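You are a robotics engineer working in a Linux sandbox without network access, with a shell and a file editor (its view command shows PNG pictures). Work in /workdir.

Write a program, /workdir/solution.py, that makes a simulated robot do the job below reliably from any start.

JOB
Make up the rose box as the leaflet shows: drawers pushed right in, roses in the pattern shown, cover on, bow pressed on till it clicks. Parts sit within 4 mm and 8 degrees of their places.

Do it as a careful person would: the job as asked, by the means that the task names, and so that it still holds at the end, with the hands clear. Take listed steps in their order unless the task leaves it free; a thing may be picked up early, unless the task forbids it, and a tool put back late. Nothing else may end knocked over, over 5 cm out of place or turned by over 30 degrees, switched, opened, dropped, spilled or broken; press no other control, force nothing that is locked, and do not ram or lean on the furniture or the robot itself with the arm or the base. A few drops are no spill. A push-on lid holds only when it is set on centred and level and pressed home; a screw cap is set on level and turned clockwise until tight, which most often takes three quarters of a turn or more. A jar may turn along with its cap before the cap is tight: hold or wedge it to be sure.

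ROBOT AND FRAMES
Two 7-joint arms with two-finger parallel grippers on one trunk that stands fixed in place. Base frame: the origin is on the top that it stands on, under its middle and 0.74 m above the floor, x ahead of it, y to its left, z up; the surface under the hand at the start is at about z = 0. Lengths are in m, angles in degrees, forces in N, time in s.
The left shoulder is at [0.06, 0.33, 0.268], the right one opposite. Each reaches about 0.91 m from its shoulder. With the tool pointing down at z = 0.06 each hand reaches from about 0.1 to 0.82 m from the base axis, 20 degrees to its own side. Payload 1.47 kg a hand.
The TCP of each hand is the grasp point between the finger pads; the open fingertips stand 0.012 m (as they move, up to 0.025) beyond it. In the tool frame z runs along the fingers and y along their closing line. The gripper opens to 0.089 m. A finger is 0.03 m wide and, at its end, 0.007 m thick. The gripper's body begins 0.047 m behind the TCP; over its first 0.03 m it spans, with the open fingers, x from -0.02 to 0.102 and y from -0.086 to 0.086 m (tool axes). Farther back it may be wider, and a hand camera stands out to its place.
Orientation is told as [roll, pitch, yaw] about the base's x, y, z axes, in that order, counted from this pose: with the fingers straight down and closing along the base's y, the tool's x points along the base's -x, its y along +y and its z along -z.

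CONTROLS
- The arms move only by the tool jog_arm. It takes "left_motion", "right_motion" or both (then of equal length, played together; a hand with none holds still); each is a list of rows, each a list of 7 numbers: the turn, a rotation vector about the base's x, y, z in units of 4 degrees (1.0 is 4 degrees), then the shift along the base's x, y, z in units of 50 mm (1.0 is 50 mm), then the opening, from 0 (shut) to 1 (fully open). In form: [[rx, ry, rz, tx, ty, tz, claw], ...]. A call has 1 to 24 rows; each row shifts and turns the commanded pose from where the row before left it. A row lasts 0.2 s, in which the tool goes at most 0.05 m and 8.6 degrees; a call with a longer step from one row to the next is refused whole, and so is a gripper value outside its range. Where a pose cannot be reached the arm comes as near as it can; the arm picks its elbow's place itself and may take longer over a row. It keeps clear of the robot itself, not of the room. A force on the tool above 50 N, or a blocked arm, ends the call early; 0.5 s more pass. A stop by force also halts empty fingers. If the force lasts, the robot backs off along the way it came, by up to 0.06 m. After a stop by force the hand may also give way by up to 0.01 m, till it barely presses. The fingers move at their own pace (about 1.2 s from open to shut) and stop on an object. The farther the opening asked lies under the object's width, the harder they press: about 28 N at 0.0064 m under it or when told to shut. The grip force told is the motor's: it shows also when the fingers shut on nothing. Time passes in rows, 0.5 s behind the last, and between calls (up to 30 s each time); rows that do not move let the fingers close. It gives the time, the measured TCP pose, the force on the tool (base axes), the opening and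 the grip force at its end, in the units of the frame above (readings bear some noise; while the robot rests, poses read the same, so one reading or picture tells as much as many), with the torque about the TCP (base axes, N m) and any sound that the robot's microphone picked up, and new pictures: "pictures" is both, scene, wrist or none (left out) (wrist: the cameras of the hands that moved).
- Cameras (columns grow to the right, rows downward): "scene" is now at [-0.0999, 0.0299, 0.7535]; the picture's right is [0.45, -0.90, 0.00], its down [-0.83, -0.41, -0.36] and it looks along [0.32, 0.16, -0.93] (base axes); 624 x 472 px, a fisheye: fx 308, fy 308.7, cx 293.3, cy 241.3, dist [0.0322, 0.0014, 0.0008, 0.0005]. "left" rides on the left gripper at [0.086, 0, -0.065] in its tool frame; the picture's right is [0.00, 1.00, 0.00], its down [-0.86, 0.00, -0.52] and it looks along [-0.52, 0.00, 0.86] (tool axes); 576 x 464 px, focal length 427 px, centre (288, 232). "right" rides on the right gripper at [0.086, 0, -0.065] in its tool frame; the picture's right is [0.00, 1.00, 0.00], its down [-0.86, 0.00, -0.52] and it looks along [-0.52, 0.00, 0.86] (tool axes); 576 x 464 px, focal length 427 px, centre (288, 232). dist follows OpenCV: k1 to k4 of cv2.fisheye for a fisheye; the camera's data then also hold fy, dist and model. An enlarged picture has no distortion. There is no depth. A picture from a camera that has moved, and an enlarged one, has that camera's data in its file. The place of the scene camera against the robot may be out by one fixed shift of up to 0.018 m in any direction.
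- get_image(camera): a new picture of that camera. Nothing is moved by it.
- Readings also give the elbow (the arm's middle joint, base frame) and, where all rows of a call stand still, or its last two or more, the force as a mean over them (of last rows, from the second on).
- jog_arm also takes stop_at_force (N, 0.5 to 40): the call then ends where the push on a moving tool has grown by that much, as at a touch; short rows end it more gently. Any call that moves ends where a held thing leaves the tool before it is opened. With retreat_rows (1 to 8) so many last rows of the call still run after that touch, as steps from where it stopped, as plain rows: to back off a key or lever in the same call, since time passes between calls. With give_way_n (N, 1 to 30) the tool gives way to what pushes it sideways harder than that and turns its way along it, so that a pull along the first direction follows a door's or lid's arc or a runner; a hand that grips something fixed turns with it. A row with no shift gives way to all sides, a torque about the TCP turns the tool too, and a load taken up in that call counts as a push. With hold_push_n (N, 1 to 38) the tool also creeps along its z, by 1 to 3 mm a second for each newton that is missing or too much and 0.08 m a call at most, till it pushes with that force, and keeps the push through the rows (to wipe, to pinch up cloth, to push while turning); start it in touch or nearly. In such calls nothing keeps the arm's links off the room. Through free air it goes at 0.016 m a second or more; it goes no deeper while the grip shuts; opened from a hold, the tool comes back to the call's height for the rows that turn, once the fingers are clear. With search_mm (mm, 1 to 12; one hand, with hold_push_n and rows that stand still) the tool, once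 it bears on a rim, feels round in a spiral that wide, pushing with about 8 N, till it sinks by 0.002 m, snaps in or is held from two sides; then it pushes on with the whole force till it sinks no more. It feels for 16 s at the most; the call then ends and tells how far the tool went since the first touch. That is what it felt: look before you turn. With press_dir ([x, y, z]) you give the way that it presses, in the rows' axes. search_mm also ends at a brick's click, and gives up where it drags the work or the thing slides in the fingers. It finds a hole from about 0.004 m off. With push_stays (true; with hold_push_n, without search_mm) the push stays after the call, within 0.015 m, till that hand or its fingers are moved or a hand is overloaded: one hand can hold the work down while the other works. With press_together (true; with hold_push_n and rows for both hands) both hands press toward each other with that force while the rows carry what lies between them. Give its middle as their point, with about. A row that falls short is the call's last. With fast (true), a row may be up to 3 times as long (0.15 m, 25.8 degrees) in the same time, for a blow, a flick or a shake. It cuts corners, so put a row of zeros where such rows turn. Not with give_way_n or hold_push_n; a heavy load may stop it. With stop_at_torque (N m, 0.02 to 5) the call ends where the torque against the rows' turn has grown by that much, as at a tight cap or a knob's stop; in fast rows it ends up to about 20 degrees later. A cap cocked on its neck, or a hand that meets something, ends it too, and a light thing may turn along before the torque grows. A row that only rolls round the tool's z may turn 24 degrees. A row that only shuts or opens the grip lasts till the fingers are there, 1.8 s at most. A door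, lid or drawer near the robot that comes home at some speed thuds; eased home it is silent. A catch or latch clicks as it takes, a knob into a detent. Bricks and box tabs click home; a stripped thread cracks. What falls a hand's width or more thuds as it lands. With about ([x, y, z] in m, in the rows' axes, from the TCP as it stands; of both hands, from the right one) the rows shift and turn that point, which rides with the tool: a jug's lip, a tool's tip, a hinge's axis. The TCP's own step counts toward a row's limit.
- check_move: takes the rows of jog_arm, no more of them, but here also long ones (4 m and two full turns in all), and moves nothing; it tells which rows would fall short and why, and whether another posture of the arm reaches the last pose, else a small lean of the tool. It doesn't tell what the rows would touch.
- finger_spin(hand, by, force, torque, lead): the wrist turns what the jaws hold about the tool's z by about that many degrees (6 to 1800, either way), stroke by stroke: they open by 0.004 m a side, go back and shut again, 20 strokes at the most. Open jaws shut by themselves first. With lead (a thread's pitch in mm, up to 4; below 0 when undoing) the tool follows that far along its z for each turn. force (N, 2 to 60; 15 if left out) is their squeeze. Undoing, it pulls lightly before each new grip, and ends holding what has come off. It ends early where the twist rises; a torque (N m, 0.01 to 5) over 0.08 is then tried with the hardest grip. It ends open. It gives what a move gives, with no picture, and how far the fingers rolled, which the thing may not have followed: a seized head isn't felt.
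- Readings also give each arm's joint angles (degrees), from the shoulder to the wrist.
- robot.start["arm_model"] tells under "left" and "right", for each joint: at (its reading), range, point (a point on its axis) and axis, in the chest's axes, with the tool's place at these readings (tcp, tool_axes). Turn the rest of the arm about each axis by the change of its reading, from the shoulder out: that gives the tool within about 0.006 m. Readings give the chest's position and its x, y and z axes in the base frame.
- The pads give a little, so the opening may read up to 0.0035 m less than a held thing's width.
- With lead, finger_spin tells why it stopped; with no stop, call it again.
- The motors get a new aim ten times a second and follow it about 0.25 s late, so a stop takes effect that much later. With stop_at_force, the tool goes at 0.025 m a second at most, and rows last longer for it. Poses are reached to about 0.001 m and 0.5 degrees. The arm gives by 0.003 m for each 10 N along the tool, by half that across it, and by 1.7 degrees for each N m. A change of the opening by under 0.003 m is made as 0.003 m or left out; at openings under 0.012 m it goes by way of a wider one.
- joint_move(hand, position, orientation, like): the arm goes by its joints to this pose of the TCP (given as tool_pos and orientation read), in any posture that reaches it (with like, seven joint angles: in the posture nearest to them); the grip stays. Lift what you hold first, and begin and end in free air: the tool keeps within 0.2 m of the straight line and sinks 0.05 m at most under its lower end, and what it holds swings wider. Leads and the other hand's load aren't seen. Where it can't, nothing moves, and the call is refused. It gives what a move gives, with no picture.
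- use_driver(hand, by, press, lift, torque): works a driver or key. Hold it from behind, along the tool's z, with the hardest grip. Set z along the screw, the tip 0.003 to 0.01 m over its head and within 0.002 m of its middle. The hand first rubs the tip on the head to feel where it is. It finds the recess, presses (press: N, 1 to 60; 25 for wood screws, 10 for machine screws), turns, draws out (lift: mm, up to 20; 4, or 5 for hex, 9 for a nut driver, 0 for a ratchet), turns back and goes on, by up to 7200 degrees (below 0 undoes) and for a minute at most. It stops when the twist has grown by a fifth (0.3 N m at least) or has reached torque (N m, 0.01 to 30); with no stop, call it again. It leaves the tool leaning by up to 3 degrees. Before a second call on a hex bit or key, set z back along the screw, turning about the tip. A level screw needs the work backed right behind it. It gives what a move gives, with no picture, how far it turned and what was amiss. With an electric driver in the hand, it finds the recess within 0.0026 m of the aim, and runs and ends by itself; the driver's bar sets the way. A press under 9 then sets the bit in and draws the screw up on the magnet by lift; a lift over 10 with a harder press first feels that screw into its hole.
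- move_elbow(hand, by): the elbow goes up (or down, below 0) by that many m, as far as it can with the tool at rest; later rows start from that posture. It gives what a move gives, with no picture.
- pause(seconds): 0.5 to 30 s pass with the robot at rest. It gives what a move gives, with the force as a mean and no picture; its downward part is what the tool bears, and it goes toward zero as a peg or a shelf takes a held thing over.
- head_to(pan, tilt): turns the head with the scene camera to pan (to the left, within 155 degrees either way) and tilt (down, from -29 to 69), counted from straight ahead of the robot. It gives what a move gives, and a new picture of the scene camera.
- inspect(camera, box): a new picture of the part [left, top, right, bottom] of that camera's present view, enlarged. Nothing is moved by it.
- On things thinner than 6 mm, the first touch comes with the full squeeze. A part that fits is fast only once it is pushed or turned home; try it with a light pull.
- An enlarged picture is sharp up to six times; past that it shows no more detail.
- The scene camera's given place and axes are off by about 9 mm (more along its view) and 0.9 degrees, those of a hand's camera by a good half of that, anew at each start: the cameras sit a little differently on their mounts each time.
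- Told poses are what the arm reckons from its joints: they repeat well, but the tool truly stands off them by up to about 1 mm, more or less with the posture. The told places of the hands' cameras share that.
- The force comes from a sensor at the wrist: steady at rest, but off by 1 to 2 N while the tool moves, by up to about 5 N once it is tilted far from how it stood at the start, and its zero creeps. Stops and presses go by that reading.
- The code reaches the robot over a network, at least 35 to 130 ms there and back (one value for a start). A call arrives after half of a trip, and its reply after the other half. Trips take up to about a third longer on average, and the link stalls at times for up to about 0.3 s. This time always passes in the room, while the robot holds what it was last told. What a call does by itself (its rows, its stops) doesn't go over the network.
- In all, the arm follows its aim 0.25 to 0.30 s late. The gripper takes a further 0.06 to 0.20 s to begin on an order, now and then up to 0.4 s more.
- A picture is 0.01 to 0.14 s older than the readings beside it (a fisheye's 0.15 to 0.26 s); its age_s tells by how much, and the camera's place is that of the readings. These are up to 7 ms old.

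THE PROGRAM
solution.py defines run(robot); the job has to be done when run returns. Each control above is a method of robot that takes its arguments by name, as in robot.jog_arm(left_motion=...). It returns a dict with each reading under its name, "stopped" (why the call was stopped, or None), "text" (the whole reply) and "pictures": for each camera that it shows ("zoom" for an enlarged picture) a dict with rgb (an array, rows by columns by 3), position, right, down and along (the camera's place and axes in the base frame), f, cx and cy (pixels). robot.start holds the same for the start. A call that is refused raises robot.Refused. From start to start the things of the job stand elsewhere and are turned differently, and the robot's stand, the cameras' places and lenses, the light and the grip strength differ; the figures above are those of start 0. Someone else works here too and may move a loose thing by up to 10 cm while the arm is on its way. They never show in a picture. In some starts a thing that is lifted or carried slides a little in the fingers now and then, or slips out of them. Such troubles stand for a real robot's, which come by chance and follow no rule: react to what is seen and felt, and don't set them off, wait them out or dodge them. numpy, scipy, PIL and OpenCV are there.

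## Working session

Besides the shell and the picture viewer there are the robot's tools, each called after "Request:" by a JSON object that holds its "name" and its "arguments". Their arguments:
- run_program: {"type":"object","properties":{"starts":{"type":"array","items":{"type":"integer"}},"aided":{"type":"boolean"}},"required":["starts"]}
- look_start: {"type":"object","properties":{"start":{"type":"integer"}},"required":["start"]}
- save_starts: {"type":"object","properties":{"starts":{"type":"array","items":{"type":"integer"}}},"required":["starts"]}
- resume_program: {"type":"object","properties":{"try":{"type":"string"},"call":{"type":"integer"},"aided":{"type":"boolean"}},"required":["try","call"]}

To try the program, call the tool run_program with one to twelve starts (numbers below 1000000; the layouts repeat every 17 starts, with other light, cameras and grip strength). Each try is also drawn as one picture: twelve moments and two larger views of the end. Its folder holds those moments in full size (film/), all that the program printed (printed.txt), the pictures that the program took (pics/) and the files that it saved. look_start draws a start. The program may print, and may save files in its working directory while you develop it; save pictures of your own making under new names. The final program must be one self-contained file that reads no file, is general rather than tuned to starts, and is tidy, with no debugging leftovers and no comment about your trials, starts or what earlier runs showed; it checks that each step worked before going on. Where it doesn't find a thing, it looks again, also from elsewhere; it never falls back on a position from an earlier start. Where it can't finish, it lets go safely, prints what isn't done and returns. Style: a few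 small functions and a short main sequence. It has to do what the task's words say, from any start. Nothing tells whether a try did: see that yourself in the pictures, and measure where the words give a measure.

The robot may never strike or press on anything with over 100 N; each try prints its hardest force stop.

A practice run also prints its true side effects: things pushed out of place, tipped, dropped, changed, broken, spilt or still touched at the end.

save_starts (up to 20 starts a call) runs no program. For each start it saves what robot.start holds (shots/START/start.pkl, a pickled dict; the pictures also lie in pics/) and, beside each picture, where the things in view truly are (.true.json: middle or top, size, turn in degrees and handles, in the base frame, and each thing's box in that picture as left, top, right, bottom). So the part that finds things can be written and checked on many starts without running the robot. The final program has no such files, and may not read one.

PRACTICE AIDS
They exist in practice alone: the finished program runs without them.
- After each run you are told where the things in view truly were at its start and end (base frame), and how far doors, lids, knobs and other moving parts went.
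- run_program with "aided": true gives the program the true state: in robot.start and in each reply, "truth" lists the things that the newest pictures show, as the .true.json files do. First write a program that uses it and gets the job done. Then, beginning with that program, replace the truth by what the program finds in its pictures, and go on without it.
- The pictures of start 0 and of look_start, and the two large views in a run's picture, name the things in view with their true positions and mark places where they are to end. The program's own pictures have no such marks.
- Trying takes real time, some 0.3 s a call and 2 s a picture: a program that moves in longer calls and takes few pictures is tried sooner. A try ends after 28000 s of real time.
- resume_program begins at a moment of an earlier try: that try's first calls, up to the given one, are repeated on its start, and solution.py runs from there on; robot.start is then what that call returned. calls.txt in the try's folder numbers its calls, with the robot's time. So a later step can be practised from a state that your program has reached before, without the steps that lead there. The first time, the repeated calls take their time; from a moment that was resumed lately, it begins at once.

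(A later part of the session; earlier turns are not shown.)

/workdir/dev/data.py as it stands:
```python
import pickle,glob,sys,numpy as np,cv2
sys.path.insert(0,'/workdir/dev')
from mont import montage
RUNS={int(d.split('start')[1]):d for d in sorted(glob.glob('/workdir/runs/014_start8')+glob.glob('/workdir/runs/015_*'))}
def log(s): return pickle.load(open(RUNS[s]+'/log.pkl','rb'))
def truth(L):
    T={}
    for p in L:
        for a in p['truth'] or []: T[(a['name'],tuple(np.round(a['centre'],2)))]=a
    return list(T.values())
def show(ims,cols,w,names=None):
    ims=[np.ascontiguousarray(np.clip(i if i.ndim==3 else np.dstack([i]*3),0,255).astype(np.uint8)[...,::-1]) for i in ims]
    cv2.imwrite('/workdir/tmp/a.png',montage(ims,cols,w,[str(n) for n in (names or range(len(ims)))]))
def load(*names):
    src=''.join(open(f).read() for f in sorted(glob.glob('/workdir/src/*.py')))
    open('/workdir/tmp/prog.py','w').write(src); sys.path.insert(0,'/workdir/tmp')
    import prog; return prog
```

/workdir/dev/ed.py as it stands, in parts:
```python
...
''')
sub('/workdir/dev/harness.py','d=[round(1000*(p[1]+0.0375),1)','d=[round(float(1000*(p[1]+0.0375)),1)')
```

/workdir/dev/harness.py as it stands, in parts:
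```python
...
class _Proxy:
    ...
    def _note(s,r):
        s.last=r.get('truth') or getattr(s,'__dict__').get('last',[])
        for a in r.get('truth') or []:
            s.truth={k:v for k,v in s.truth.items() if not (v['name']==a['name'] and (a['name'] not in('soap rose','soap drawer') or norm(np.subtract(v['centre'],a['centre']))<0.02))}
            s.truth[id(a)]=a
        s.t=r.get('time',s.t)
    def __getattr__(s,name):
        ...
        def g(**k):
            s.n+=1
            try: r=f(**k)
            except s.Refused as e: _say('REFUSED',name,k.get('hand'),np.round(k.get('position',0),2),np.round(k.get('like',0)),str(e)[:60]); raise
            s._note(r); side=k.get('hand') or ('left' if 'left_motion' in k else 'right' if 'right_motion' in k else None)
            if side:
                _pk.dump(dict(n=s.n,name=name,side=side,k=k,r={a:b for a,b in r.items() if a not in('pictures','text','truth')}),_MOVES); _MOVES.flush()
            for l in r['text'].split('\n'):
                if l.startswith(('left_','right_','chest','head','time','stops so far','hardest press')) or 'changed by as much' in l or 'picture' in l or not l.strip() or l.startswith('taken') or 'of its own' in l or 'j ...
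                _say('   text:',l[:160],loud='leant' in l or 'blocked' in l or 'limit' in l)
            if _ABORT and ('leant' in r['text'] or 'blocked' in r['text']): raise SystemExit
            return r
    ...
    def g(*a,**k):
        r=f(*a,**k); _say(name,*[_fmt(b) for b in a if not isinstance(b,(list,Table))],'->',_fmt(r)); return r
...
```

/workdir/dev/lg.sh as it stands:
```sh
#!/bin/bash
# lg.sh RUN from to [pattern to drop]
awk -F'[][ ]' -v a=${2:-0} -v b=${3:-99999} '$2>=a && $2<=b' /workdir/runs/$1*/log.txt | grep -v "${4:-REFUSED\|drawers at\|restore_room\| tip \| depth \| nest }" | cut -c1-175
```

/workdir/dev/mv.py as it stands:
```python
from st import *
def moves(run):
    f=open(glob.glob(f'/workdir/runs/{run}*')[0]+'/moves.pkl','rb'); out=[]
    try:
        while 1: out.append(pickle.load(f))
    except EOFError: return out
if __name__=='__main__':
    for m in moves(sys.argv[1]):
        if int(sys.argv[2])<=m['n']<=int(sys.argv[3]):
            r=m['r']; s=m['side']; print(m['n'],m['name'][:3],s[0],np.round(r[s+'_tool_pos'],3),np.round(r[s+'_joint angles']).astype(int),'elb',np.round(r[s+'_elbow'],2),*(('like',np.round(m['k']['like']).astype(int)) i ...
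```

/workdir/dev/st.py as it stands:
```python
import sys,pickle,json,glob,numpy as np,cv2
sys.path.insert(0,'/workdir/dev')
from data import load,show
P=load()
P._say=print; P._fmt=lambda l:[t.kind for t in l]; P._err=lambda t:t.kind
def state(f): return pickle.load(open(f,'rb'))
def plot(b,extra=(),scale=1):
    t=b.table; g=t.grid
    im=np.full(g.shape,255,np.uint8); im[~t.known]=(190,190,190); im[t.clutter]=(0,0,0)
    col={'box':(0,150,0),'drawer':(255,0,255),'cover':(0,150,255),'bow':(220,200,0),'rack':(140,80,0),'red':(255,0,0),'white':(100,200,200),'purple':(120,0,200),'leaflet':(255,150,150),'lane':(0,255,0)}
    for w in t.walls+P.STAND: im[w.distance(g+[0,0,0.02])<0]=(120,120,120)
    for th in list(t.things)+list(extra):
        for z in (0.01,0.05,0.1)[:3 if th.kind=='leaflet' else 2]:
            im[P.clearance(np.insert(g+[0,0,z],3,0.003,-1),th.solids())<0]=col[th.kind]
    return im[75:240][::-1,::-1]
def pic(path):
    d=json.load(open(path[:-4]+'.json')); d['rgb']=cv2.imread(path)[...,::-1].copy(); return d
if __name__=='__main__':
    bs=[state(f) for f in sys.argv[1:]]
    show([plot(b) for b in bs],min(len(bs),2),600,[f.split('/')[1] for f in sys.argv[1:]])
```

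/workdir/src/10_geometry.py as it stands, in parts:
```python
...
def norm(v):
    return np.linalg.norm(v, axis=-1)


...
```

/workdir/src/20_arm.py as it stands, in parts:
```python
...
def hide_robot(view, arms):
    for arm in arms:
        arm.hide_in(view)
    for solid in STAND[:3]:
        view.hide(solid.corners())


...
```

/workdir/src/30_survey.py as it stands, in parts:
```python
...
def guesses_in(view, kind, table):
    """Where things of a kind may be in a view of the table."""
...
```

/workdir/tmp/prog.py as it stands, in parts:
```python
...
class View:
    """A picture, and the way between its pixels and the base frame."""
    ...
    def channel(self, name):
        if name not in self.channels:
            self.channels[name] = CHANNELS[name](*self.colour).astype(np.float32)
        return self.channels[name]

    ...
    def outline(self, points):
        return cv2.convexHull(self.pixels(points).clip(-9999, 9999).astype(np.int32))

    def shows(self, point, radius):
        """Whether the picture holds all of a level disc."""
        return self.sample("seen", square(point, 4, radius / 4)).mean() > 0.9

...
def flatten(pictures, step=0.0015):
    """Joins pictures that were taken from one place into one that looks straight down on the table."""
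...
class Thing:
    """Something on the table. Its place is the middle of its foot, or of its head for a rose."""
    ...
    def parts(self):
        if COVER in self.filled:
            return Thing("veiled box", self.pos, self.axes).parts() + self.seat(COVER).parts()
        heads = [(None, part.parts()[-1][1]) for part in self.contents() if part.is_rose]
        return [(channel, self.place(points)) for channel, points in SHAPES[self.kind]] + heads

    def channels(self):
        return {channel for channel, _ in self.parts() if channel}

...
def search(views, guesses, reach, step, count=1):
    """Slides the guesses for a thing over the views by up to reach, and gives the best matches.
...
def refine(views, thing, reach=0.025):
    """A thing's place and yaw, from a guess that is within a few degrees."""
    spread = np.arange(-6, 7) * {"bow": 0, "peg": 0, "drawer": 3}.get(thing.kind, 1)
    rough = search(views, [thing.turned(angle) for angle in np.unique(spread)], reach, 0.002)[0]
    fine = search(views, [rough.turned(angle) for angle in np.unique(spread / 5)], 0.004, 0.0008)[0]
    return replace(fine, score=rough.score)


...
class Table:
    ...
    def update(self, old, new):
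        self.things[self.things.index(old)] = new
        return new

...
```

```bash
cd /workdir && dev/lg.sh 027_start3 250 470 "REFUSED\|drawers at\|restore_room" | head -50; dev/lg.sh 027_start3 0 250 "XXX" | grep -c REFUSED;  sed -n 2,3p runs/027_start3/surveys.txt | cut -c1-900
```

```text
[250 419s] depth 0.0268 [-0.1, 0.0, -0.1]
[254 423s] planted white(0.309,-0.002,0.093 y0 s0.50)<-0.1,-0.1 t0> [-0.0009 -0.0004  0.    ]
[254 423s] == fetch [7] real 334 cpu 36
[254 423s] plan white(0.363,0.154,0.053 y0 s0.87)<-0.9,1.0 t0> left 7 0.9 180
[259 428s] hover white(0.364,0.153,0.053 y0 s0.81)<-0.1,0.2 t0> [-0.0001 -0.0001  0.    ] 0.69
[266 438s] tip [ 0.5  0.5 65.3] [-0.4 -0.1 66.3] True True 4 true [ 0.1 -0.6 34.7] t0 dyaw 89.5
[268 442s] depth 0.0277 [-0.4, 1.9, 6.2]
[272 446s] planted white(0.321,-0.138,0.093 y0 s0.36)<15.4,13.3 t0> [0.015  0.0141 0.    ]
[272 446s] TROUBLE a rose does not stand in its hole | plant_rose:1533 < fit:1742 < fetch:1761
[319 523s] TROUBLE the left arm finds no way to its rest | rest:963 < begin:977 < look:998 < sweep:1110
[375 602s] surveyed walls [0.71, 0.48] missing {'cover': 1, 'white': 1} real 473s
[375 602s] == fetch [7] real 473 cpu 68
[375 602s] plan white(0.423,0.155,0.053 y0 s0.88)<1.0,2.4 t0> left 7 1.1 180
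[381 618s] hover white(0.422,0.154,0.053 y0 s0.77)<0.3,1.0 t0> [0.0009 0.0006 0.    ] 0.56
[388 629s] tip [-0.1 -0.1 66.4] [-0.6 -0.1 67.4] True False 4 true [ 0.8  0.4 36.3] t0 dyaw -89.9
[389 630s] TROUBLE the left arm was held up | go:810 < plant_rose:1516 < fit:1742 < fetch:1761
[447 708s] surveyed walls [0.71, 0.48] missing {'cover': 1, 'white': 1} real 582s
[451 721s] tip [-0.1 -0.1 66.4] [-0.1 -0.1 66.4] False False 4 true [-7.5 -0.8 26. ] t27 dyaw -89.0
[453 724s] depth 0.0004 [-0.2, 0.2, 0.1]
[456 728s] depth 0.0035 [-0.2, 0.3, -0.3]
[459 732s] depth 0.0053 [-0.3, 0.0, -0.4]
[462 735s] depth 0.0028 [-0.2, 0.1, -0.2]
[465 738s] depth -0.0003 [-0.3, 0.4, -0.2]
[468 742s] depth 0.0018 [0.0, 0.2, -0.2]
[469 742s] TROUBLE a rose does not find its hole | plant_rose:1526 < fit:1742 < <genexpr>:1775 < complete:1775
4
box(0.307,-0.077,0.000 y-90 s0.75)<-1.0,0.3 0.8> leaflet(0.546,-0.010,0.000 y-8 s0.23) rack(0.336,0.155,0.000 y-89 s0.67) bow(0.463,0.011,0.000 y0 s0.71)<-1.2,0.9> purple(0.423,0.097,0.053 y0 s0.81)<1.1,2.1 t0> purple(0.248,0.094,0.053 y0 s0.84)<0.2,-0.7 t0> red(0.304,0.212,0.053 y0 s0.95)<-1.9,0.9 t0> white(0.423,0.155,0.053 y0 s0.88)<1.0,2.4 t0>
box(0.307,-0.077,0.000 y-90 s0.74)<-1.1,0.3 0.8> leaflet(0.547,-0.009,0.000 y-8 s0.33) rack(0.336,0.155,0.000 y-89 s0.67) bow(0.463,0.011,0.000 y0 s0.65)<-0.7,0.8> purple(0.420,0.096,0.053 y0 s0.94)<-2.5,1.2 t0> purple(0.250,0.095,0.053 y0 s0.70)<2.1,0.4 t0> red(0.304,0.212,0.053 y0 s0.94)<-1.7,0.7 t0>
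```

```bash
cd /workdir/dev && cat > w9.py <<'EOF'
"""w9.py RUN n... : the picture taken at harness call n, with channel"""
from st import *
def picture(run,n):
    d=glob.glob(f'/workdir/runs/{run}*')[0]
    import re
    refused=sum(int(m.group(1))<=n for m in re.finditer(r'\[(\d+) \d+s\] REFUSED',open(d+'/log.txt').read()))
    fs=sorted(glob.glob(d+'/pics/*.png'),key=lambda f:int(f.split('/')[-1].split('_')[0]))
    return fs
if __name__=='__main__':
    d=glob.glob(f'/workdir/runs/{sys.argv[1]}*')[0]
    L=open(d+'/calls.txt').read().split('\n'); print(L[:6]); print([l for l in L if l.split()[:1] and 268<=int(l.split()[0])<=292])
    print([f.split('/')[-1] for f in picture(sys.argv[1],0)][60:90])
EOF
python3 w9.py 027_start3; cat ../runs/027_start3/pics/012_right.json | cut -c1-600
```

```text
['1 6.7 s joint_move', '2 9.6 s joint_move', '3 11.0 s head_to', '4 11.1 s inspect', '5 11.2 s inspect', '6 11.3 s inspect']
['268 445.9 s get_image', '269 447.5 s jog_arm', '270 452.3 s joint_move', '271 453.1 s joint_move', '272 454.2 s head_to', '273 454.3 s inspect', '274 454.4 s inspect', '275 454.5 s inspect', '276 457.0 s joint_move', '277 457.1 s get_image', '278 460.1 s joint_move', '279 461.4 s joint_move', '280 461.5 s get_image', '281 463.1 s joint_move', '282 469.1 s joint_move', '283 470.8 s joint_move', '284 470.9 s get_image', '285 476.6 s joint_move', '286 478.4 s joint_move', '287 478.4 s get_image', '288 481.8 s joint_move', '289 481.9 s get_image', '290 485.5 s joint_move', '291 485.6 s get_image', '292 488.3 s joint_move']
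['258_left.png', '266_left.png', '272_left.png', '275_left.png', '277_left.png', '285_left.png', '291_left.png', '294_left.png', '297_left.png', '304_left.png', '310_left.png', '315_scene.png', '316_zoom.png', '317_zoom.png', '318_zoom.png', '320_left.png', '323_right.png', '327_left.png', '331_right.png', '333_right.png', '335_right.png', '337_right.png', '339_right.png', '341_right.png', '343_right.png', '345_right.png', '349_right.png', '352_left.png', '360_left.png', '363_scene.png']
{"position": [0.305, -0.0553, 0.3238], "right": [1.0, -0.0062, 0.0045], "down": [-0.0064, -0.9993, 0.0365], "along": [0.0043, -0.0366, -0.9993], "f": 427.1, "cx": 288.0, "cy": 232.0, "age_s": 0.032}
```

```bash
cd /workdir/dev && cat >> st.py <<'EOF'
import re
def rundir(run): return glob.glob(f'/workdir/runs/{run}*')[0]
def official(run,n):
    """number in calls.txt of harness call n"""
    return n-sum(int(m.group(1))<=n for m in re.finditer(r'\[(\d+) \d+s\] REFUSED',open(rundir(run)+'/log.txt').read()))
def pictures(run):
    """{harness call: file}"""
    d=rundir(run); log=open(d+'/log.txt').read()
    ref={int(m.group(1)) for m in re.finditer(r'\[(\d+) \d+s\] REFUSED',log)}
    fs=[f for f in sorted(glob.glob(d+'/pics/*.png'),key=lambda f:int(f.split('/')[-1].split('_')[0])) if not f.split('/')[-1].startswith('000')]
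    if glob.glob(d+'/shots.txt'): return dict(zip(map(int,open(d+'/shots.txt').read().split()),fs[-len(open(d+'/shots.txt').read().split()):]))
    out={}; n=0
    for l in open(d+'/calls.txt').read().strip().split('\n'):
        n+=1
        while n in ref: n+=1
        if l.split()[-1] in('get_image','inspect','head_to'): out[n]=fs[len(out)]
    return out
def last_state(run,n):
    fs=[f for f in glob.glob(rundir(run)+'/state_*.pkl') if int(f.split('state_')[1].split('_')[0])<=n]
    return state(max(fs,key=lambda f:(int(f.split('state_')[1].split('_')[0]),'fetch' in f,'surveyed' in f)))
def moves(run):
    f=open(rundir(run)+'/moves.pkl','rb'); out=[]
    try:
        while 1: out.append(pickle.load(f))
    except EOFError: return out
def view_at(run,n):
    """bench state and masked view of the newest picture at harness call n"""
    ps=pictures(run); k=max(k for k in ps if k<=n); b=last_state(run,k)
    for m in moves(run):
        if m['n']<=k: b.arms[0].readings.update(m['r'])
    arm=[a for a in b.arms if a.side in ps[k]][0]; v=P.View(arm.camera,pic(ps[k])); P.hide_robot(v,b.arms); return b,arm,v
def overlay(v,things,im=None):
    im=v.picture['rgb'].copy() if im is None else im
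    for t in things:
        for ch,pts in t.parts(): cv2.polylines(im,[v.outline(pts)],True,(0,255,0),1)
    return im
EOF
python3 - <<'EOF'
import re
s=open('/workdir/dev/st.py').read()
i=s.index("if __name__"); j=s.index("import re\n")
open('/workdir/dev/st.py','w').write(s[:i]+s[j:]+s[i:j])
s=open('/workdir/dev/harness.py').read()
s=s.replace("            s._note(r); side=","            if r.get('pictures') and name in('get_image','inspect','head_to'): open('shots.txt','a').write(f'{s.n} ')\n            s._note(r); side=")
open('/workdir/dev/harness.py','w').write(s)
EOF
cat > ps.py <<'EOF'
"""ps.py RUN cols width n..."""
from st import *
ps=pictures(sys.argv[1]); ks=[max(k for k in ps if k<=int(n)) for n in sys.argv[4:]]
show([pic(ps[k])['rgb'] for k in ks],int(sys.argv[2]),int(sys.argv[3]),ks)
EOF
cat > w9.py <<'EOF'
from st import *
ims=[]
for n,seat in ((272,7),(254,4)):
    b,arm,v=view_at('027_start3',n); r=b.table.box.seat(seat)
    print([round(P.search([v],[r],d,0.002)[0].score,2) for d in (0.002,0.006,0.028)])
    ims+=[overlay(v,[r]),255*v.channel('white')*v.channels['seen'],255*v.channel('foam')]
show(ims,3,426)
EOF
python3 w9.py
```

```text
[0.27, 0.27, 0.34]
[0.47, 0.47, 0.47]
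```

View /workdir/tmp/a.png

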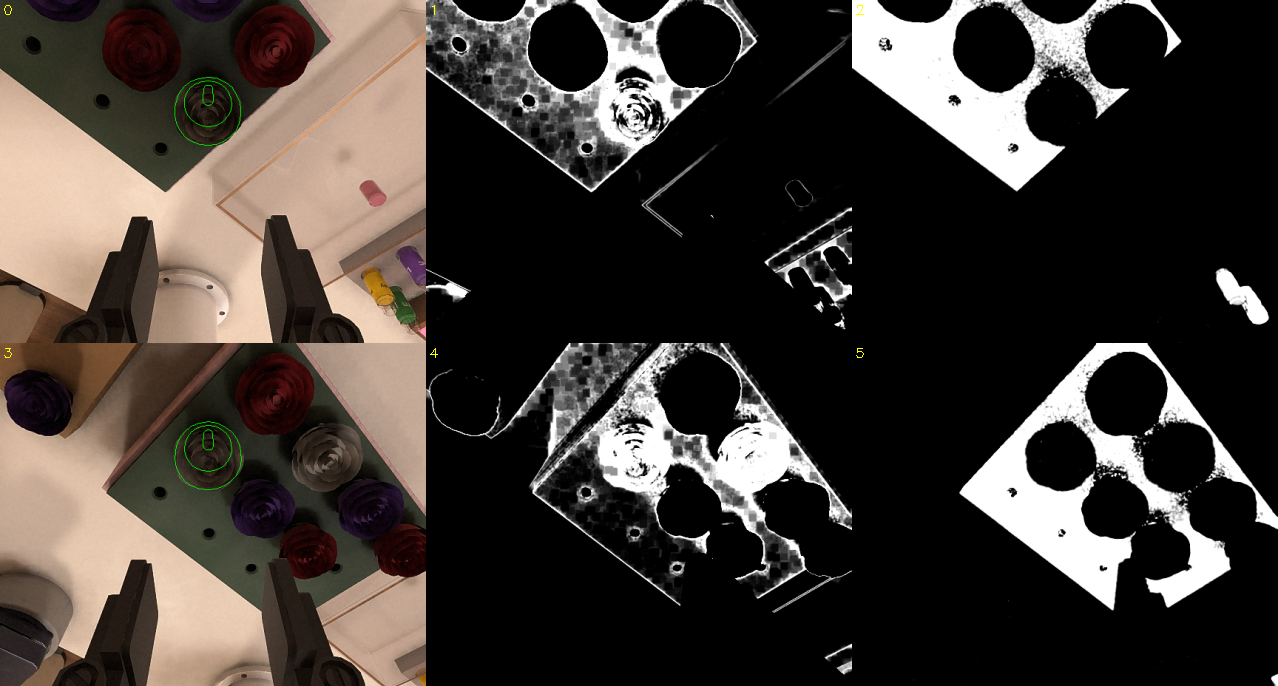

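```bash
cd /workdir/dev && python3 mv.py 027_start3 310 321 | cut -c1-140; echo; python3 mv.py 027_start9 385 391 | cut -c1-140; echo start9 drag; python3 mv.py 027_start9 72 80 | cut -c1-140; ./lg.sh 027_start9 55 80; echo start1;  ./lg.sh 027_start1 0 400 "REFUSED\|drawers at\|restore_room\|text" | head -50
```

```text
310 joi l [0.529 0.385 0.312] [-27 -18  18 127  12  49 -16] elb [0.03 0.3  0.56] like [-29 -18  19 127  12  50 -16] 
314 joi l [0.04  0.214 0.412] [ 18 -65  28 120   9 133 124] elb [-0.18  0.38  0.43] like [  9 -70  29 119  10 134 114] 
317 joi l [0.049 0.205 0.413] [-144  -72  -21  120  -17  147 -160] elb [0.26 0.16 0.41] like [-150  -69  -21  121  -19  145 -168] 
318 joi l [0.049 0.205 0.312] [-140  -89  -26  140  -21  143 -152] elb [0.27 0.13 0.32] like [-142  -88  -26  140  -21  143 -154] 
320 joi l [0.471 0.329 0.41 ] [-126  -74   41   91   65  136 -145] elb [0.25 0.13 0.39] like [-132  -78   36   90   70  142 -148] 
321 joi r [ 0.266 -0.685  0.41 ] [ -54  -11   -5   99   -1   92 -134] elb [ 0.05 -0.33  0.57] like [ -53  -11   -6   99   -1   92 -134] 

386 joi l [0.494 0.168 0.17 ] [ -85  -43   85  123 -118  -44  149] elb [0.1  0.13 0.48] like [ -85  -40   86  122 -122  -41  152] 
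388 jog l [0.493 0.168 0.231] [ -84  -45   77  116 -123  -54  154] elb [0.09 0.13 0.48] [-0.6  0.1  0.2] 0.0888 
389 jog l [0.494 0.168 0.291] [ -86  -45   73  107 -127  -62  158] elb [0.1  0.13 0.49] [-0.4 -0.4 -0.1] 0.0888 
390 jog l [0.494 0.168 0.299] [ -86  -45   72  106 -128  -64  158] elb [0.1  0.13 0.49] [ 0.1 -0.2  0.3] 0.0888 
start9 drag
72 joi r [ 0.286 -0.124  0.226] [ 27 -46   0 161  31  56 -80] elb [-0.1  -0.41  0.51] like [ 26 -46   0 161  32  56 -80] 
74 joi r [ 0.286 -0.088  0.176] [ 44 -24   3 149   1  55 -44] elb [ 0.01 -0.38  0.56] like [ 44 -24   3 149   1  55 -44] 
75 jog r [ 0.286 -0.087  0.106] [ 44 -15   4 155   2  40 -44] elb [ 0.04 -0.34  0.56] [ 0.1  0.1 -0.8] 0.0888 
76 jog r [ 0.286 -0.088  0.087] [ 43 -12   4 156   1  36 -44] elb [ 0.05 -0.33  0.57] [0.3 0.3 0.5] 0.0888 STOP
77 jog r [ 0.286 -0.088  0.086] [ 43 -12   4 156   1  36 -44] elb [ 0.05 -0.33  0.57] [-0.3 -2.9 10. ] 0.0892 
78 jog r [ 0.287 -0.12   0.086] [ 42 -16   1 160   1  36 -48] elb [ 0.04 -0.35  0.56] [0.1 4.7 7.8] 0.0892 
79 jog r [ 0.285 -0.123  0.17 ] [ 41 -29   1 154   1  55 -48] elb [-0.01 -0.39  0.55] [ 0.4  0.4 -0.1] 0.0888 
80 jog r [ 0.286 -0.123  0.2  ] [ 41 -31   1 150   1  61 -48] elb [-0.02 -0.4   0.55] [ 0.3  0.3 -0.2] 0.0888 
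[71 138s] surveyed walls [0.71, 0.48] missing {'cover': 1} real 111s
[71 138s] == make_room real 111 cpu 26
[71 138s] room 0.1 [ 0.   -0.03  0.  ] [] right 1
[79 159s] TROUBLE the right arm was held up | go:810 < drag_box:1651 < make_room:1715
start1
[65 108s] surveyed walls [0.71, 0.48] missing {} real 82s
[65 108s] == make_room real 82 cpu 16
[65 108s] room 4.1 [ 0.    -0.075  0.   ] [cover(0.323,-0.301,0.000 y-1 s0.35)<1.1,0.6 -0.6>] right 1
[69 128s] hover cover(0.323,-0.303,0.000 y-1 s0.58)<0.7,-1.1 -0.6> [-0.0005  0.0007  0.    ] 0.82
[78 149s] TROUBLE the place for the cover is not free | put_down:1367 < set_aside:1403 < make_room:1710
[117 215s] surveyed walls [0.71, 0.48] missing {} real 180s
[117 215s] == make_room real 180 cpu 36
[117 215s] room 3.0 [-0.015 -0.075  0.   ] [] left 2
[127 243s] == fetch [12 13] real 208 cpu 40
[127 243s] plan drawer(0.450,-0.111,0.000 y164 s0.66)<0.5,-2.2 -1.0> left 12 1.1 180
[133 248s] hover drawer(0.449,-0.112,0.000 y164 s0.64)<0.1,-2.3 -1.0> [-0.0008  0.      0.    ] 0.52
[140 258s] check_box 0.001 0.26
[143 266s] before [0.5, -0.4, -1.2] [0.        0.        0.0011123]
[145 268s] entered [0.1, -0.2, -1.0]
[155 288s] pushed to -0.029095160382248866
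[155 288s] == fetch [13] real 248 cpu 41
[155 288s] plan drawer(0.521,-0.340,0.000 y169 s0.64)<0.1,-1.8 -0.6> left 13 18.1 156
[161 296s] hover drawer(0.521,-0.340,0.000 y169 s0.64)<0.5,-1.9 -0.6> [ 0.0001 -0.0001  0.    ] 0.53
[168 307s] check_box 0.001 0.93
[171 316s] before [0.5, 0.4, -0.9] [0.         0.         0.00373193]
[173 318s] entered [1.1, 0.7, 0.4]
[183 338s] pushed to -0.08487498129681349
[225 403s] surveyed walls [0.71, 0.48] missing {} real 393s
[279 488s] surveyed walls [0.71, 0.48] missing {} real 476s
[332 566s] surveyed walls [0.71, 0.48] missing {} real 559s
[385 644s] surveyed walls [0.71, 0.48] missing {} real 638s
[395 670s] TROUBLE there is no way to put the cover down | put_down:1364 < unload:1413 < <lambda>:1804 < leave:1806
[397 673s] END real 669s cpu 91s
```

View /workdir/runs/027_start1/film.png

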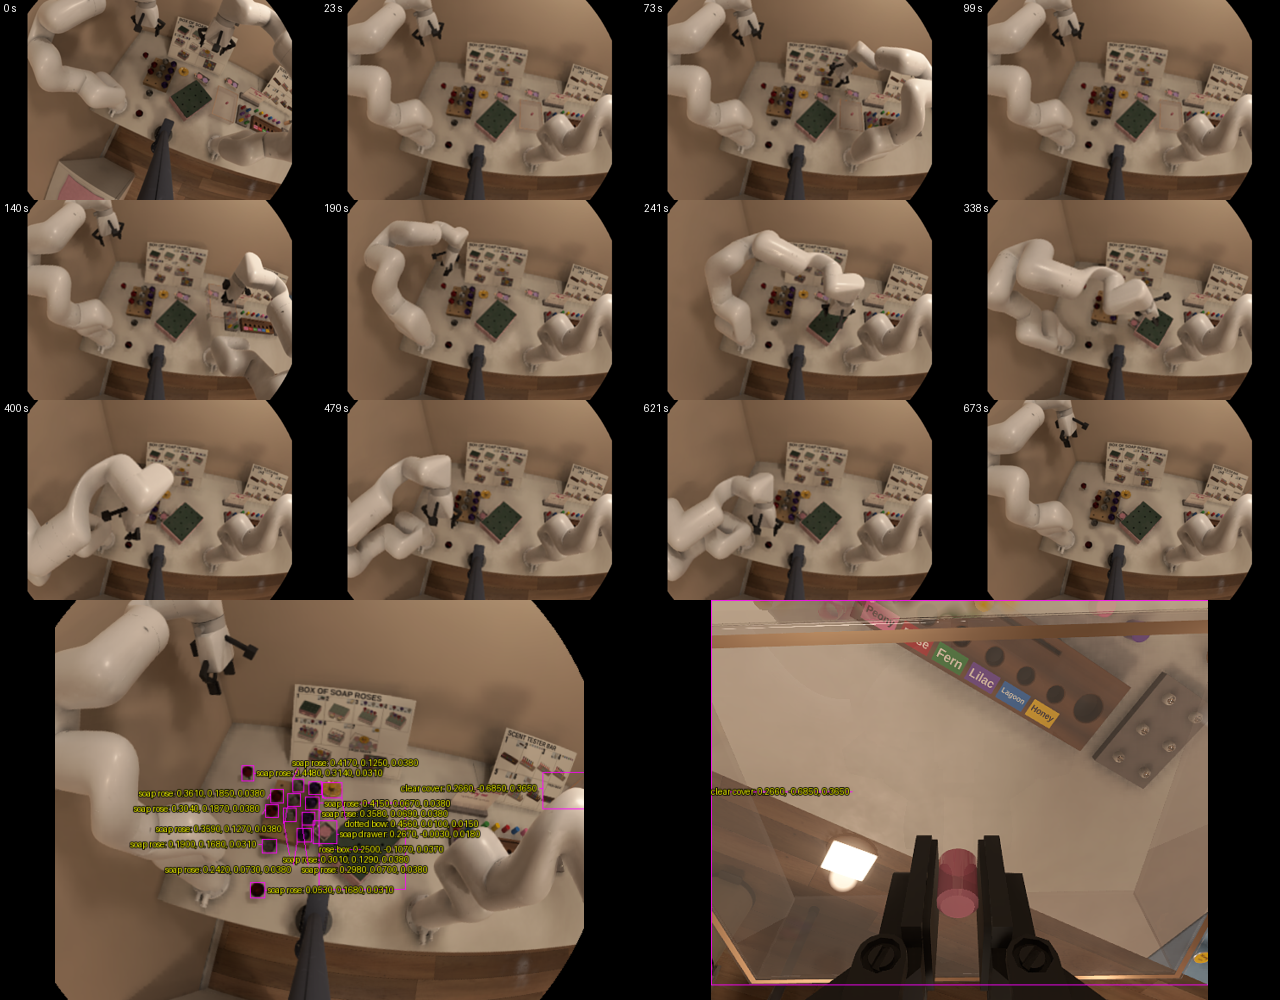

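```bash
cd /workdir/dev && python3 mv.py 027_start1 70 80 | cut -c1-140; python3 mv.py 027_start1 155 196 | cut -c1-150; grep TROUBLE ../runs/027_start1/log.txt | cut -c1-150;  python3 st.py ../runs/027_start1/state_65_make_room.pkl ../runs/027_start1/state_155_fetch.pkl
```

```text
70 jog r [ 0.322 -0.303  0.122] [  2 -34   4 166   3  48  94] elb [-0.06 -0.33  0.54] [-0.5  0.2  0.1] 0.0403 
71 jog r [ 0.322 -0.303  0.082] [  2 -26   5 169   3  37  94] elb [-0.02 -0.33  0.55] [-0.7 -0.6 -0.1] 0.0403 
72 jog r [ 0.322 -0.303  0.082] [  2 -26   5 169   3  37  94] elb [-0.02 -0.33  0.55] [ 0.1 -0.3  0.3] 0.0139 
73 jog r [ 0.322 -0.302  0.152] [  3 -38   4 163   2  55  95] elb [-0.08 -0.33  0.53] [-0.2  0.2 -2.7] 0.0139 
74 jog r [ 0.322 -0.303  0.192] [  2 -42   3 158   2  64  95] elb [-0.1  -0.33  0.52] [ 0.   0.  -2.8] 0.0139 
75 jog r [ 0.322 -0.303  0.252] [  2 -44   3 149   2  74  94] elb [-0.1  -0.33  0.52] [-0.1  0.2 -2.6] 0.0139 
76 jog r [ 0.322 -0.303  0.3  ] [  1 -43   3 141   2  82  94] elb [-0.1  -0.33  0.52] [-0.1 -0.4 -2.7] 0.0139 
77 joi r [ 0.15  -0.53   0.192] [-58 -54  -7 164  -6  70  30] elb [-0.05 -0.16  0.48] like [-58 -54  -7 164  -6  70  30] 
78 jog r [ 0.15  -0.531  0.113] [-59 -46  -9 174  -8  52  30] elb [-0.04 -0.18  0.51] [-0.1 -0.2 -2.3] 0.0139 STOP
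79 jog r [ 0.15  -0.53   0.202] [-58 -55  -7 162  -6  72  30] elb [-0.06 -0.16  0.48] [-0.6  0.3 -2.6] 0.0139 
80 joi r [ 0.266 -0.686  0.41 ] [-57 -11  -3  99   0  92 -89] elb [ 0.06 -0.33  0.57] like [-60 -11   0  99   0  92 -90] 
156 joi l [ 0.258 -0.124  0.225] [ 69  -3 -11 127  35  47 -84] elb [0.08 0.3  0.56] like [ 73  -3 -15 127  34  47 -84] 
158 joi l [ 0.535 -0.266  0.122] [ 44  59   6  50  17  58 118] elb [0.26 0.13 0.37] like [ 44  59   6  50  17  57 118] 
160 jog l [ 0.528 -0.301  0.071] [ 47  76   5  28  16  62 121] elb [0.26 0.11 0.29] [0.9 0.4 0. ] 0.0883 
162 jog l [ 0.528 -0.301  0.071] [ 47  76   5  28  16  62 121] elb [0.26 0.11 0.29] [1.  0.4 0.3] 0.0716 
163 jog l [ 0.528 -0.302  0.032] [ 47  81   6  25  16  60 121] elb [0.26 0.11 0.26] [0.8 0.2 0.7] 0.0716 
164 jog l [ 0.528 -0.302  0.032] [ 47  81   6  25  16  60 121] elb [0.26 0.11 0.26] [ 1.2 -0.1  1.1] 0.0552 
165 jog l [ 0.528 -0.302  0.082] [ 47  75   6  28  15  62 122] elb [0.26 0.11 0.29] [ 0.5 -0.2 -0.4] 0.0552 
166 jog l [ 0.528 -0.3    0.122] [ 46  74  10  24  10  68 124] elb [0.26 0.11 0.3 ] [ 0.8  0.2 -0.2] 0.0552 
167 joi l [ 0.207 -0.112  0.291] [ 60  -2  12 109   1  73 128] elb [0.07 0.29 0.56] like [ 63  -2   9 109   0  73 128] 
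169 jog l [0.297 0.021 0.116] [ 55  -6 -12 147  35  41  73] elb [0.08 0.32 0.57] [ 0.8  0.1 -0.7] 0.0552 
170 jog l [0.294 0.021 0.035] [ 56   8 -10 147  54  31  55] elb [0.12 0.26 0.55] [ 0.8  0.1 -0.6] 0.0552 STOP
171 jog l [0.297 0.021 0.04 ] [ 55   7 -10 146  52  33  56] elb [0.12 0.26 0.55] [ 0.5  0.4 -0.9] 0.0552 
172 jog l [0.286 0.008 0.039] [ 57   7  -8 146  52  31  60] elb [0.12 0.26 0.55] [2.1 1.2 0.6] 0.0552 
173 jog l [0.286 0.008 0.038] [ 57   7  -8 146  52  31  59] elb [0.12 0.26 0.55] [1.1 0.7 0.4] 0.0552 
174 jog l [ 0.26  -0.035  0.038] [ 61  10  -4 144  54  28  64] elb [0.11 0.24 0.55] [1.8 2.7 2.8] 0.0552 
175 jog l [ 0.26  -0.034  0.039] [ 60  10  -4 144  55  28  64] elb [0.11 0.25 0.55] [1.7 0.1 2. ] 0.0673 
176 jog l [ 0.282 -0.001  0.041] [ 57   7  -7 146  53  30  60] elb [0.11 0.26 0.55] [1.  0.2 0.7] 0.0673 STOP
177 jog l [0.282 0.    0.04 ] [ 56   7  -7 146  54  30  59] elb [0.12 0.26 0.55] [1.5 1.4 2. ] 0.0 
178 jog l [ 0.271 -0.018  0.04 ] [ 58   8  -5 145  54  29  61] elb [0.11 0.25 0.55] [0.8 0.6 0.7] 0.0 STOP
179 jog l [ 0.283 -0.001  0.04 ] [ 56   8  -6 146  53  31  59] elb [0.12 0.26 0.55] [1.  0.2 0.2] 0.0 
180 jog l [ 0.282 -0.     0.17 ] [ 53 -12  -7 143  31  48  82] elb [0.06 0.34 0.56] [ 0.7  0.1 -0.1] 0.0 
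181 jog l [ 0.282 -0.     0.17 ] [ 53 -12  -7 143  31  48  82] elb [0.06 0.34 0.56] [0.6 0.2 0. ] 0.0883 
182 joi l [ 0.223 -0.124  0.226] [ 67 -13   4 142 -12  23  21] elb [0.05 0.34 0.56] like [ 70 -13   1 143 -13  22  22] 
184 joi l [ 0.214 -0.164  0.226] [ 66  -6   8 135 -15  24  26] elb [0.06 0.31 0.56] like [ 65  -6   8 135 -15  23  26] 
186 joi l [ 0.231 -0.194  0.176] [ 70  18   2 102  -1  60  13] elb [0.11 0.2  0.53] like [ 72  18   0 103   0  59  12] 
187 jog l [ 0.23  -0.194  0.106] [ 69  23   3 107  -1  50  13] elb [0.12 0.18 0.52] [ 0.1 -0.5 -0.4] 0.0883 
188 jog l [ 0.23  -0.193  0.087] [ 69  25   3 108  -2  47  13] elb [0.12 0.17 0.51] [-0.2 -0.3  0.4] 0.0883 STOP
189 jog l [ 0.231 -0.195  0.086] [ 69  25   3 108  -2  47  13] elb [0.12 0.17 0.51] [-1.5  3.4 10.2] 0.0893 
190 jog l [ 0.257 -0.08   0.086] [ 62   9   2 132   0  38   4] elb [0.1  0.24 0.55] [-0.9 -5.5  9.2] 0.0896 
191 jog l [ 0.256 -0.074  0.169] [ 61   0   3 127   0  53   4] elb [0.08 0.28 0.56] [ 0.2 -0.4 -0.3] 0.0883 
192 jog l [ 0.256 -0.074  0.2  ] [ 61  -2   3 124   0  58   4] elb [0.08 0.29 0.56] [ 0.2 -0.4 -0.4] 0.0883 
193 joi l [0.47 0.33 0.41] [-23 -12  20  99   4  92 -94] elb [0.05 0.31 0.56] like [-25 -12  21  99   4  92 -94] 
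194 joi r [ 0.266 -0.686  0.41 ] [-56 -11  -3  99   0  92 -89] elb [ 0.06 -0.33  0.57] like [-60 -11   0  99   0  92 -90] 
[78 149s] TROUBLE the place for the cover is not free | put_down:1367 < set_aside:1403 < make_room:1710
[191 352s] TROUBLE the left arm was held up | go:810 < drag_box:1651 < restore_room:1727
[233 422s] TROUBLE the left arm was held up | go:810 < drag_box:1651 < restore_room:1727
[287 504s] TROUBLE the left arm was held up | go:810 < drag_box:1651 < restore_room:1727
[340 582s] TROUBLE the left arm was held up | go:810 < drag_box:1651 < restore_room:1727
[393 662s] TROUBLE the left arm was held up | go:810 < drag_box:1651 < restore_room:1727
[395 670s] TROUBLE there is no way to put the cover down | put_down:1364 < unload:1413 < <lambda>:1804 < leave:1806
```

View /workdir/tmp/a.png

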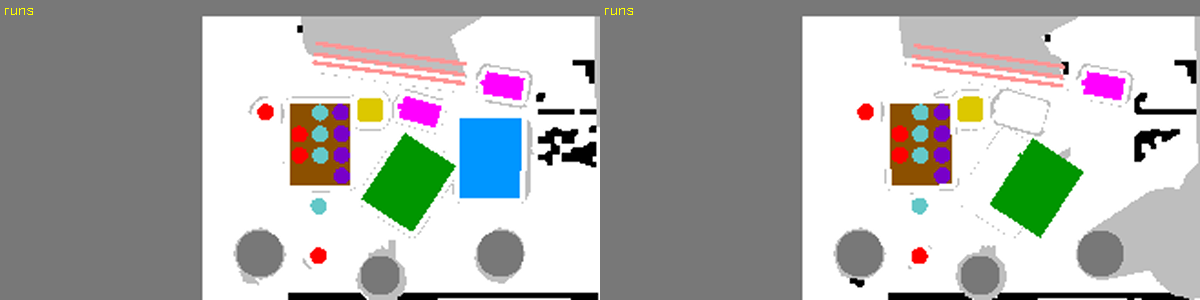

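```bash
cd /workdir/dev && ./lg.sh 027_start0 50 252 "REFUSED\|drawers at\|restore_room" | head -40; python3 mv.py 027_start0 82 86 | cut -c1-140;  ./lg.sh 027_start9 340 390 | head; python3 ps.py 027_start0 3 426 83 119 209 249; cp ../tmp/a.png ../tmp/b.png; python3 ps.py 027_start9 3 426 347 387 70;  python3 - <<'EOF'
import cv2,numpy as np
a=cv2.imread('/workdir/tmp/b.png');b=cv2.imread('/workdir/tmp/a.png'); h=b.shape[0]; a[h:2*h,426:]=b[:,:852]; cv2.imwrite('/workdir/tmp/a.png',a)
EOF
```

```text
[69 130s] surveyed walls [0.71, 0.48] missing {'cover': 1} real 112s
[69 130s] == make_room real 112 cpu 24
[69 130s] room 2.7 [0. 0. 0.] [] left 6
[69 130s] == fetch [12 13] real 117 cpu 30
[69 130s] plan drawer(0.429,-0.138,0.000 y-175 s0.59)<-0.1,1.6 -0.2> right 13 3.1 180
[76 160s] hover drawer(0.430,-0.139,0.000 y-175 s0.67)<0.2,0.7 -0.2> [ 0.0001 -0.0005  0.    ] 0.53
[83 172s] check_box 0.0013 0.27
[85 177s] TROUBLE the drawer does not come down on the table | fit_drawer:1468 < fit:1742 < fetch:1761
[115 227s] surveyed walls [0.71, 0.48] missing {'cover': 1} real 210s
[115 227s] == make_room real 210 cpu 46
[115 227s] room 2.7 [0. 0. 0.] [] left 9
[118 243s] check_box 0.0016 0.28
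[120 250s] TROUBLE the drawer does not come down on the table | fit_drawer:1468 < fit:1742 < <genexpr>:1775 < complete:1775
[147 299s] surveyed walls [0.71, 0.48] missing {} real 291s
[147 299s] == make_room real 291 cpu 61
[147 299s] room 5.7 [0. 0. 0.] [cover(0.301,-0.296,0.000 y-1 s0.31)<-0.5,0.4 -0.2>] left 9
[151 316s] hover cover(0.303,-0.295,0.000 y-1 s0.45)<1.4,1.3 -0.2> [ 0.0002 -0.0011  0.    ] 0.84
[164 344s] check_box 0.001 0.27
[167 353s] before [0.0, 0.0, -0.8] [0.         0.         0.00087291]
[169 356s] entered [0.5, -0.2, -0.7]
[179 377s] pushed to -0.028188250357723904
[179 377s] == fetch [13] real 363 cpu 69
[179 377s] plan drawer(0.509,-0.322,0.000 y-174 s0.65)<0.4,1.0 -0.2> right 13 1.8 180
[185 385s] hover drawer(0.509,-0.323,0.000 y-174 s0.67)<0.4,0.7 -0.2> [-0.0002  0.0001  0.    ] 0.45
[192 396s] check_box 0.0016 0.28
[195 404s] before [0.2, 0.0, -0.7] [0.         0.         0.00074299]
[197 407s] entered [0.0, -0.2, -0.6]
[207 426s] pushed to -0.028091869455832183
[207 426s] == fetch [0 1 2 3] real 398 cpu 70
[207 426s] plan red(0.235,0.368,0.019 y-104 t80 s0.78)<-0.3,1.2 t80> left 0 3.6 140
[209 433s] TROUBLE a red rose is not where it was | hover:1334 < take:1339 < fetch:1761
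[246 491s] surveyed walls [0.71, 0.48] missing {} real 451s
[246 491s] == fetch [0 1 2 3] real 451 cpu 85
[246 491s] plan red(0.235,0.368,0.019 y-104 t80 s0.80)<-0.2,1.3 t80> left 0 3.6 140
[249 507s] TROUBLE a red rose is not where it was | hover:1334 < take:1339 < fetch:1761
82 joi r [ 0.298 -0.071  0.292] [ 36 -25   9 130   4  75 -56] elb [-0.01 -0.37  0.56] like [ 36 -25  10 130   4  74 -56] 
84 jog r [ 0.328 -0.255  0.114] [ 24 -29  -9 164  -6  45 -79] elb [-0.02 -0.38  0.55] [-0.1  0.  -0.9] 0.0549 
85 jog r [ 0.328 -0.255  0.087] [ 24 -24 -10 166  -6  38 -79] elb [-0.   -0.37  0.56] [0.  0.  0.4] 0.0549 STOP
86 jog r [ 0.328 -0.256  0.2  ] [ 24 -38  -8 155  -6  63 -79] elb [-0.07 -0.4   0.53] [ 0.   0.1 -0.8] 0.0549 
[343 639s] surveyed walls [0.71, 0.48] missing {'cover': 1} real 483s
[343 639s] == fetch [0 1 2 3] real 483 cpu 101
[343 639s] plan red(0.117,0.206,0.046 y0 s0.98)<0.6,-0.7 t0> left 0 2.6 150
[347 665s] TROUBLE a red rose is not where it was | hover:1334 < take:1339 < fetch:1761
[390 746s] surveyed walls [0.71, 0.48] missing {} real 569s
[390 746s] == fetch [0 1 2 3] real 569 cpu 125
[390 746s] plan red(0.116,0.206,0.046 y0 s0.88)<0.4,-0.6 t0> left 0 3.1 150
[390 746s] TROUBLE a red rose is not where it was | hover:1334 < take:1339 < fetch:1761
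[390 746s] TROUBLE the left arm finds no way to its rest | rest:963 < rest:1021 < survey:1198 < survey:1914
[390 746s] TROUBLE the left arm finds no way to its rest | rest:963 < rest:1021 < survey:1198 < survey:1914
```

View /workdir/tmp/a.png

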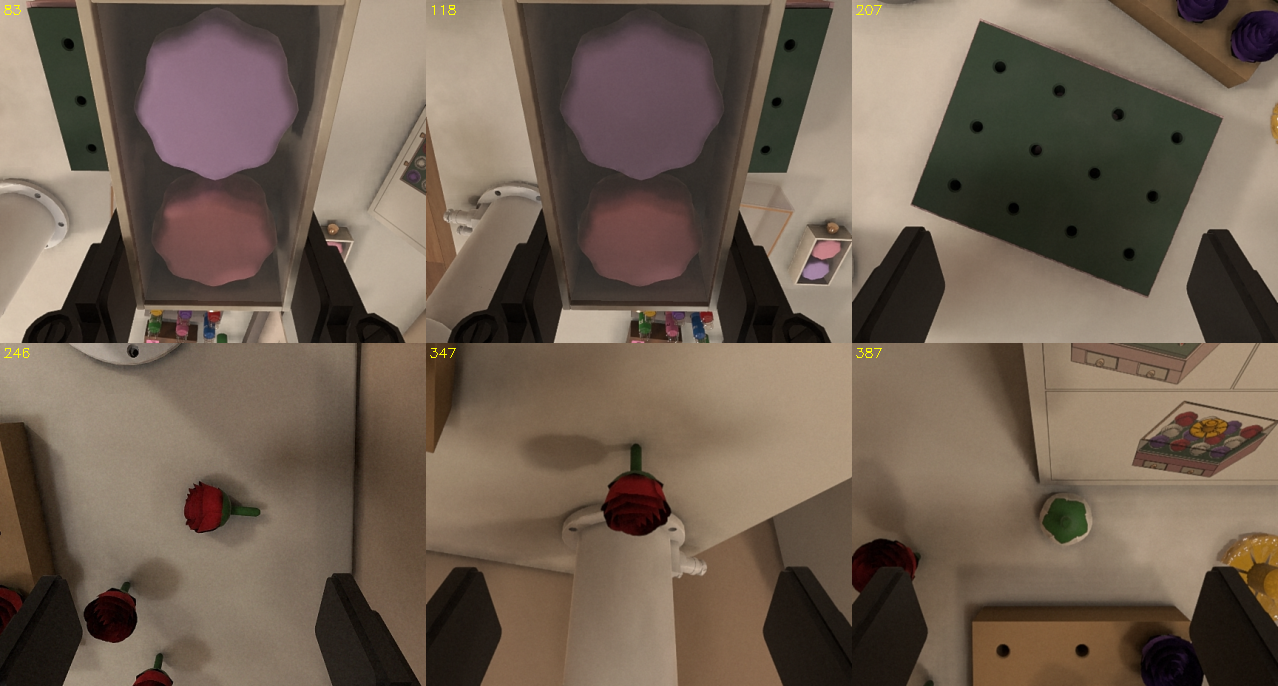

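```bash
cd /workdir/dev && cat > w10.py <<'EOF'
from st import *
ims=[]
for run,n,c in (('027_start0',69,(0.302,-0.296)),('027_start9',71,(0.335,-0.303)),('027_start3',375,(0.338,-0.306))):
    b=last_state(run,n); ps=pictures(run); ks=sorted(ps); z=max(k for k in ks if k<n and 'zoom' in ps[k])
    sv=P.View(b.camera,P.flatten([pic(ps[k]) for k in (z-2,z-1,z)]))
    print(run,[(g.pos[:2].round(3),round(g.yaw),round(g.score,2)) for g in P.guesses_in(sv,'cover',b.table)])
    for k in ks:
        if z<k<=n:
            _,arm,v=view_at(run,k); v.camera=[a for a in b.arms if a.side==arm.side][0].camera
            t=P.Thing('cover',np.r_[c,0])
            if v.shows(t.pos+0.03*P.UP,0.07) and P.norm(v.eye-t.pos)<0.45:
                peg=P.refine([v],P.Thing('peg',t.pos)); s=P.refine([v],P.replace(t,pos=peg.pos),0.003)
                print('  ',k,arm.side,peg.pos[:2].round(3),round(peg.score,2),s.pos[:2].round(3),round(s.yaw,1),round(s.score,2)); ims+=[overlay(v,[s,peg]),255*v.channel('peg')]
show(ims[:8],4,320)
EOF
python3 w10.py
```

```text
027_start0 [(array([ 0.3  , -0.292]), 0, 0.35), (array([ 0.285, -0.448]), 0, 0.11), (array([ 0.385, -0.113]), 88, 0.05)]
   34 right [ 0.301 -0.295] 0.85 [ 0.302 -0.295] -0.2 0.25
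   38 right [ 0.302 -0.295] 0.3 [ 0.302 -0.295] -0.6 0.63
027_start9 [(array([ 0.335, -0.302]), 0, 0.43), (array([ 0.434, -0.085]), -58, 0.07), (array([ 0.54 , -0.301]), 0, 0.1)]
   39 right [ 0.336 -0.303] 0.35 [ 0.336 -0.303] 0.2 0.64
027_start3 [(array([ 0.337, -0.302]), -2, 0.32), (array([ 0.58 , -0.165]), -6, 0.05), (array([0.551, 0.072]), -24, 0.05)]
   343 right [ 0.336 -0.306] 0.09 [ 0.338 -0.305] -0.2 0.57
```

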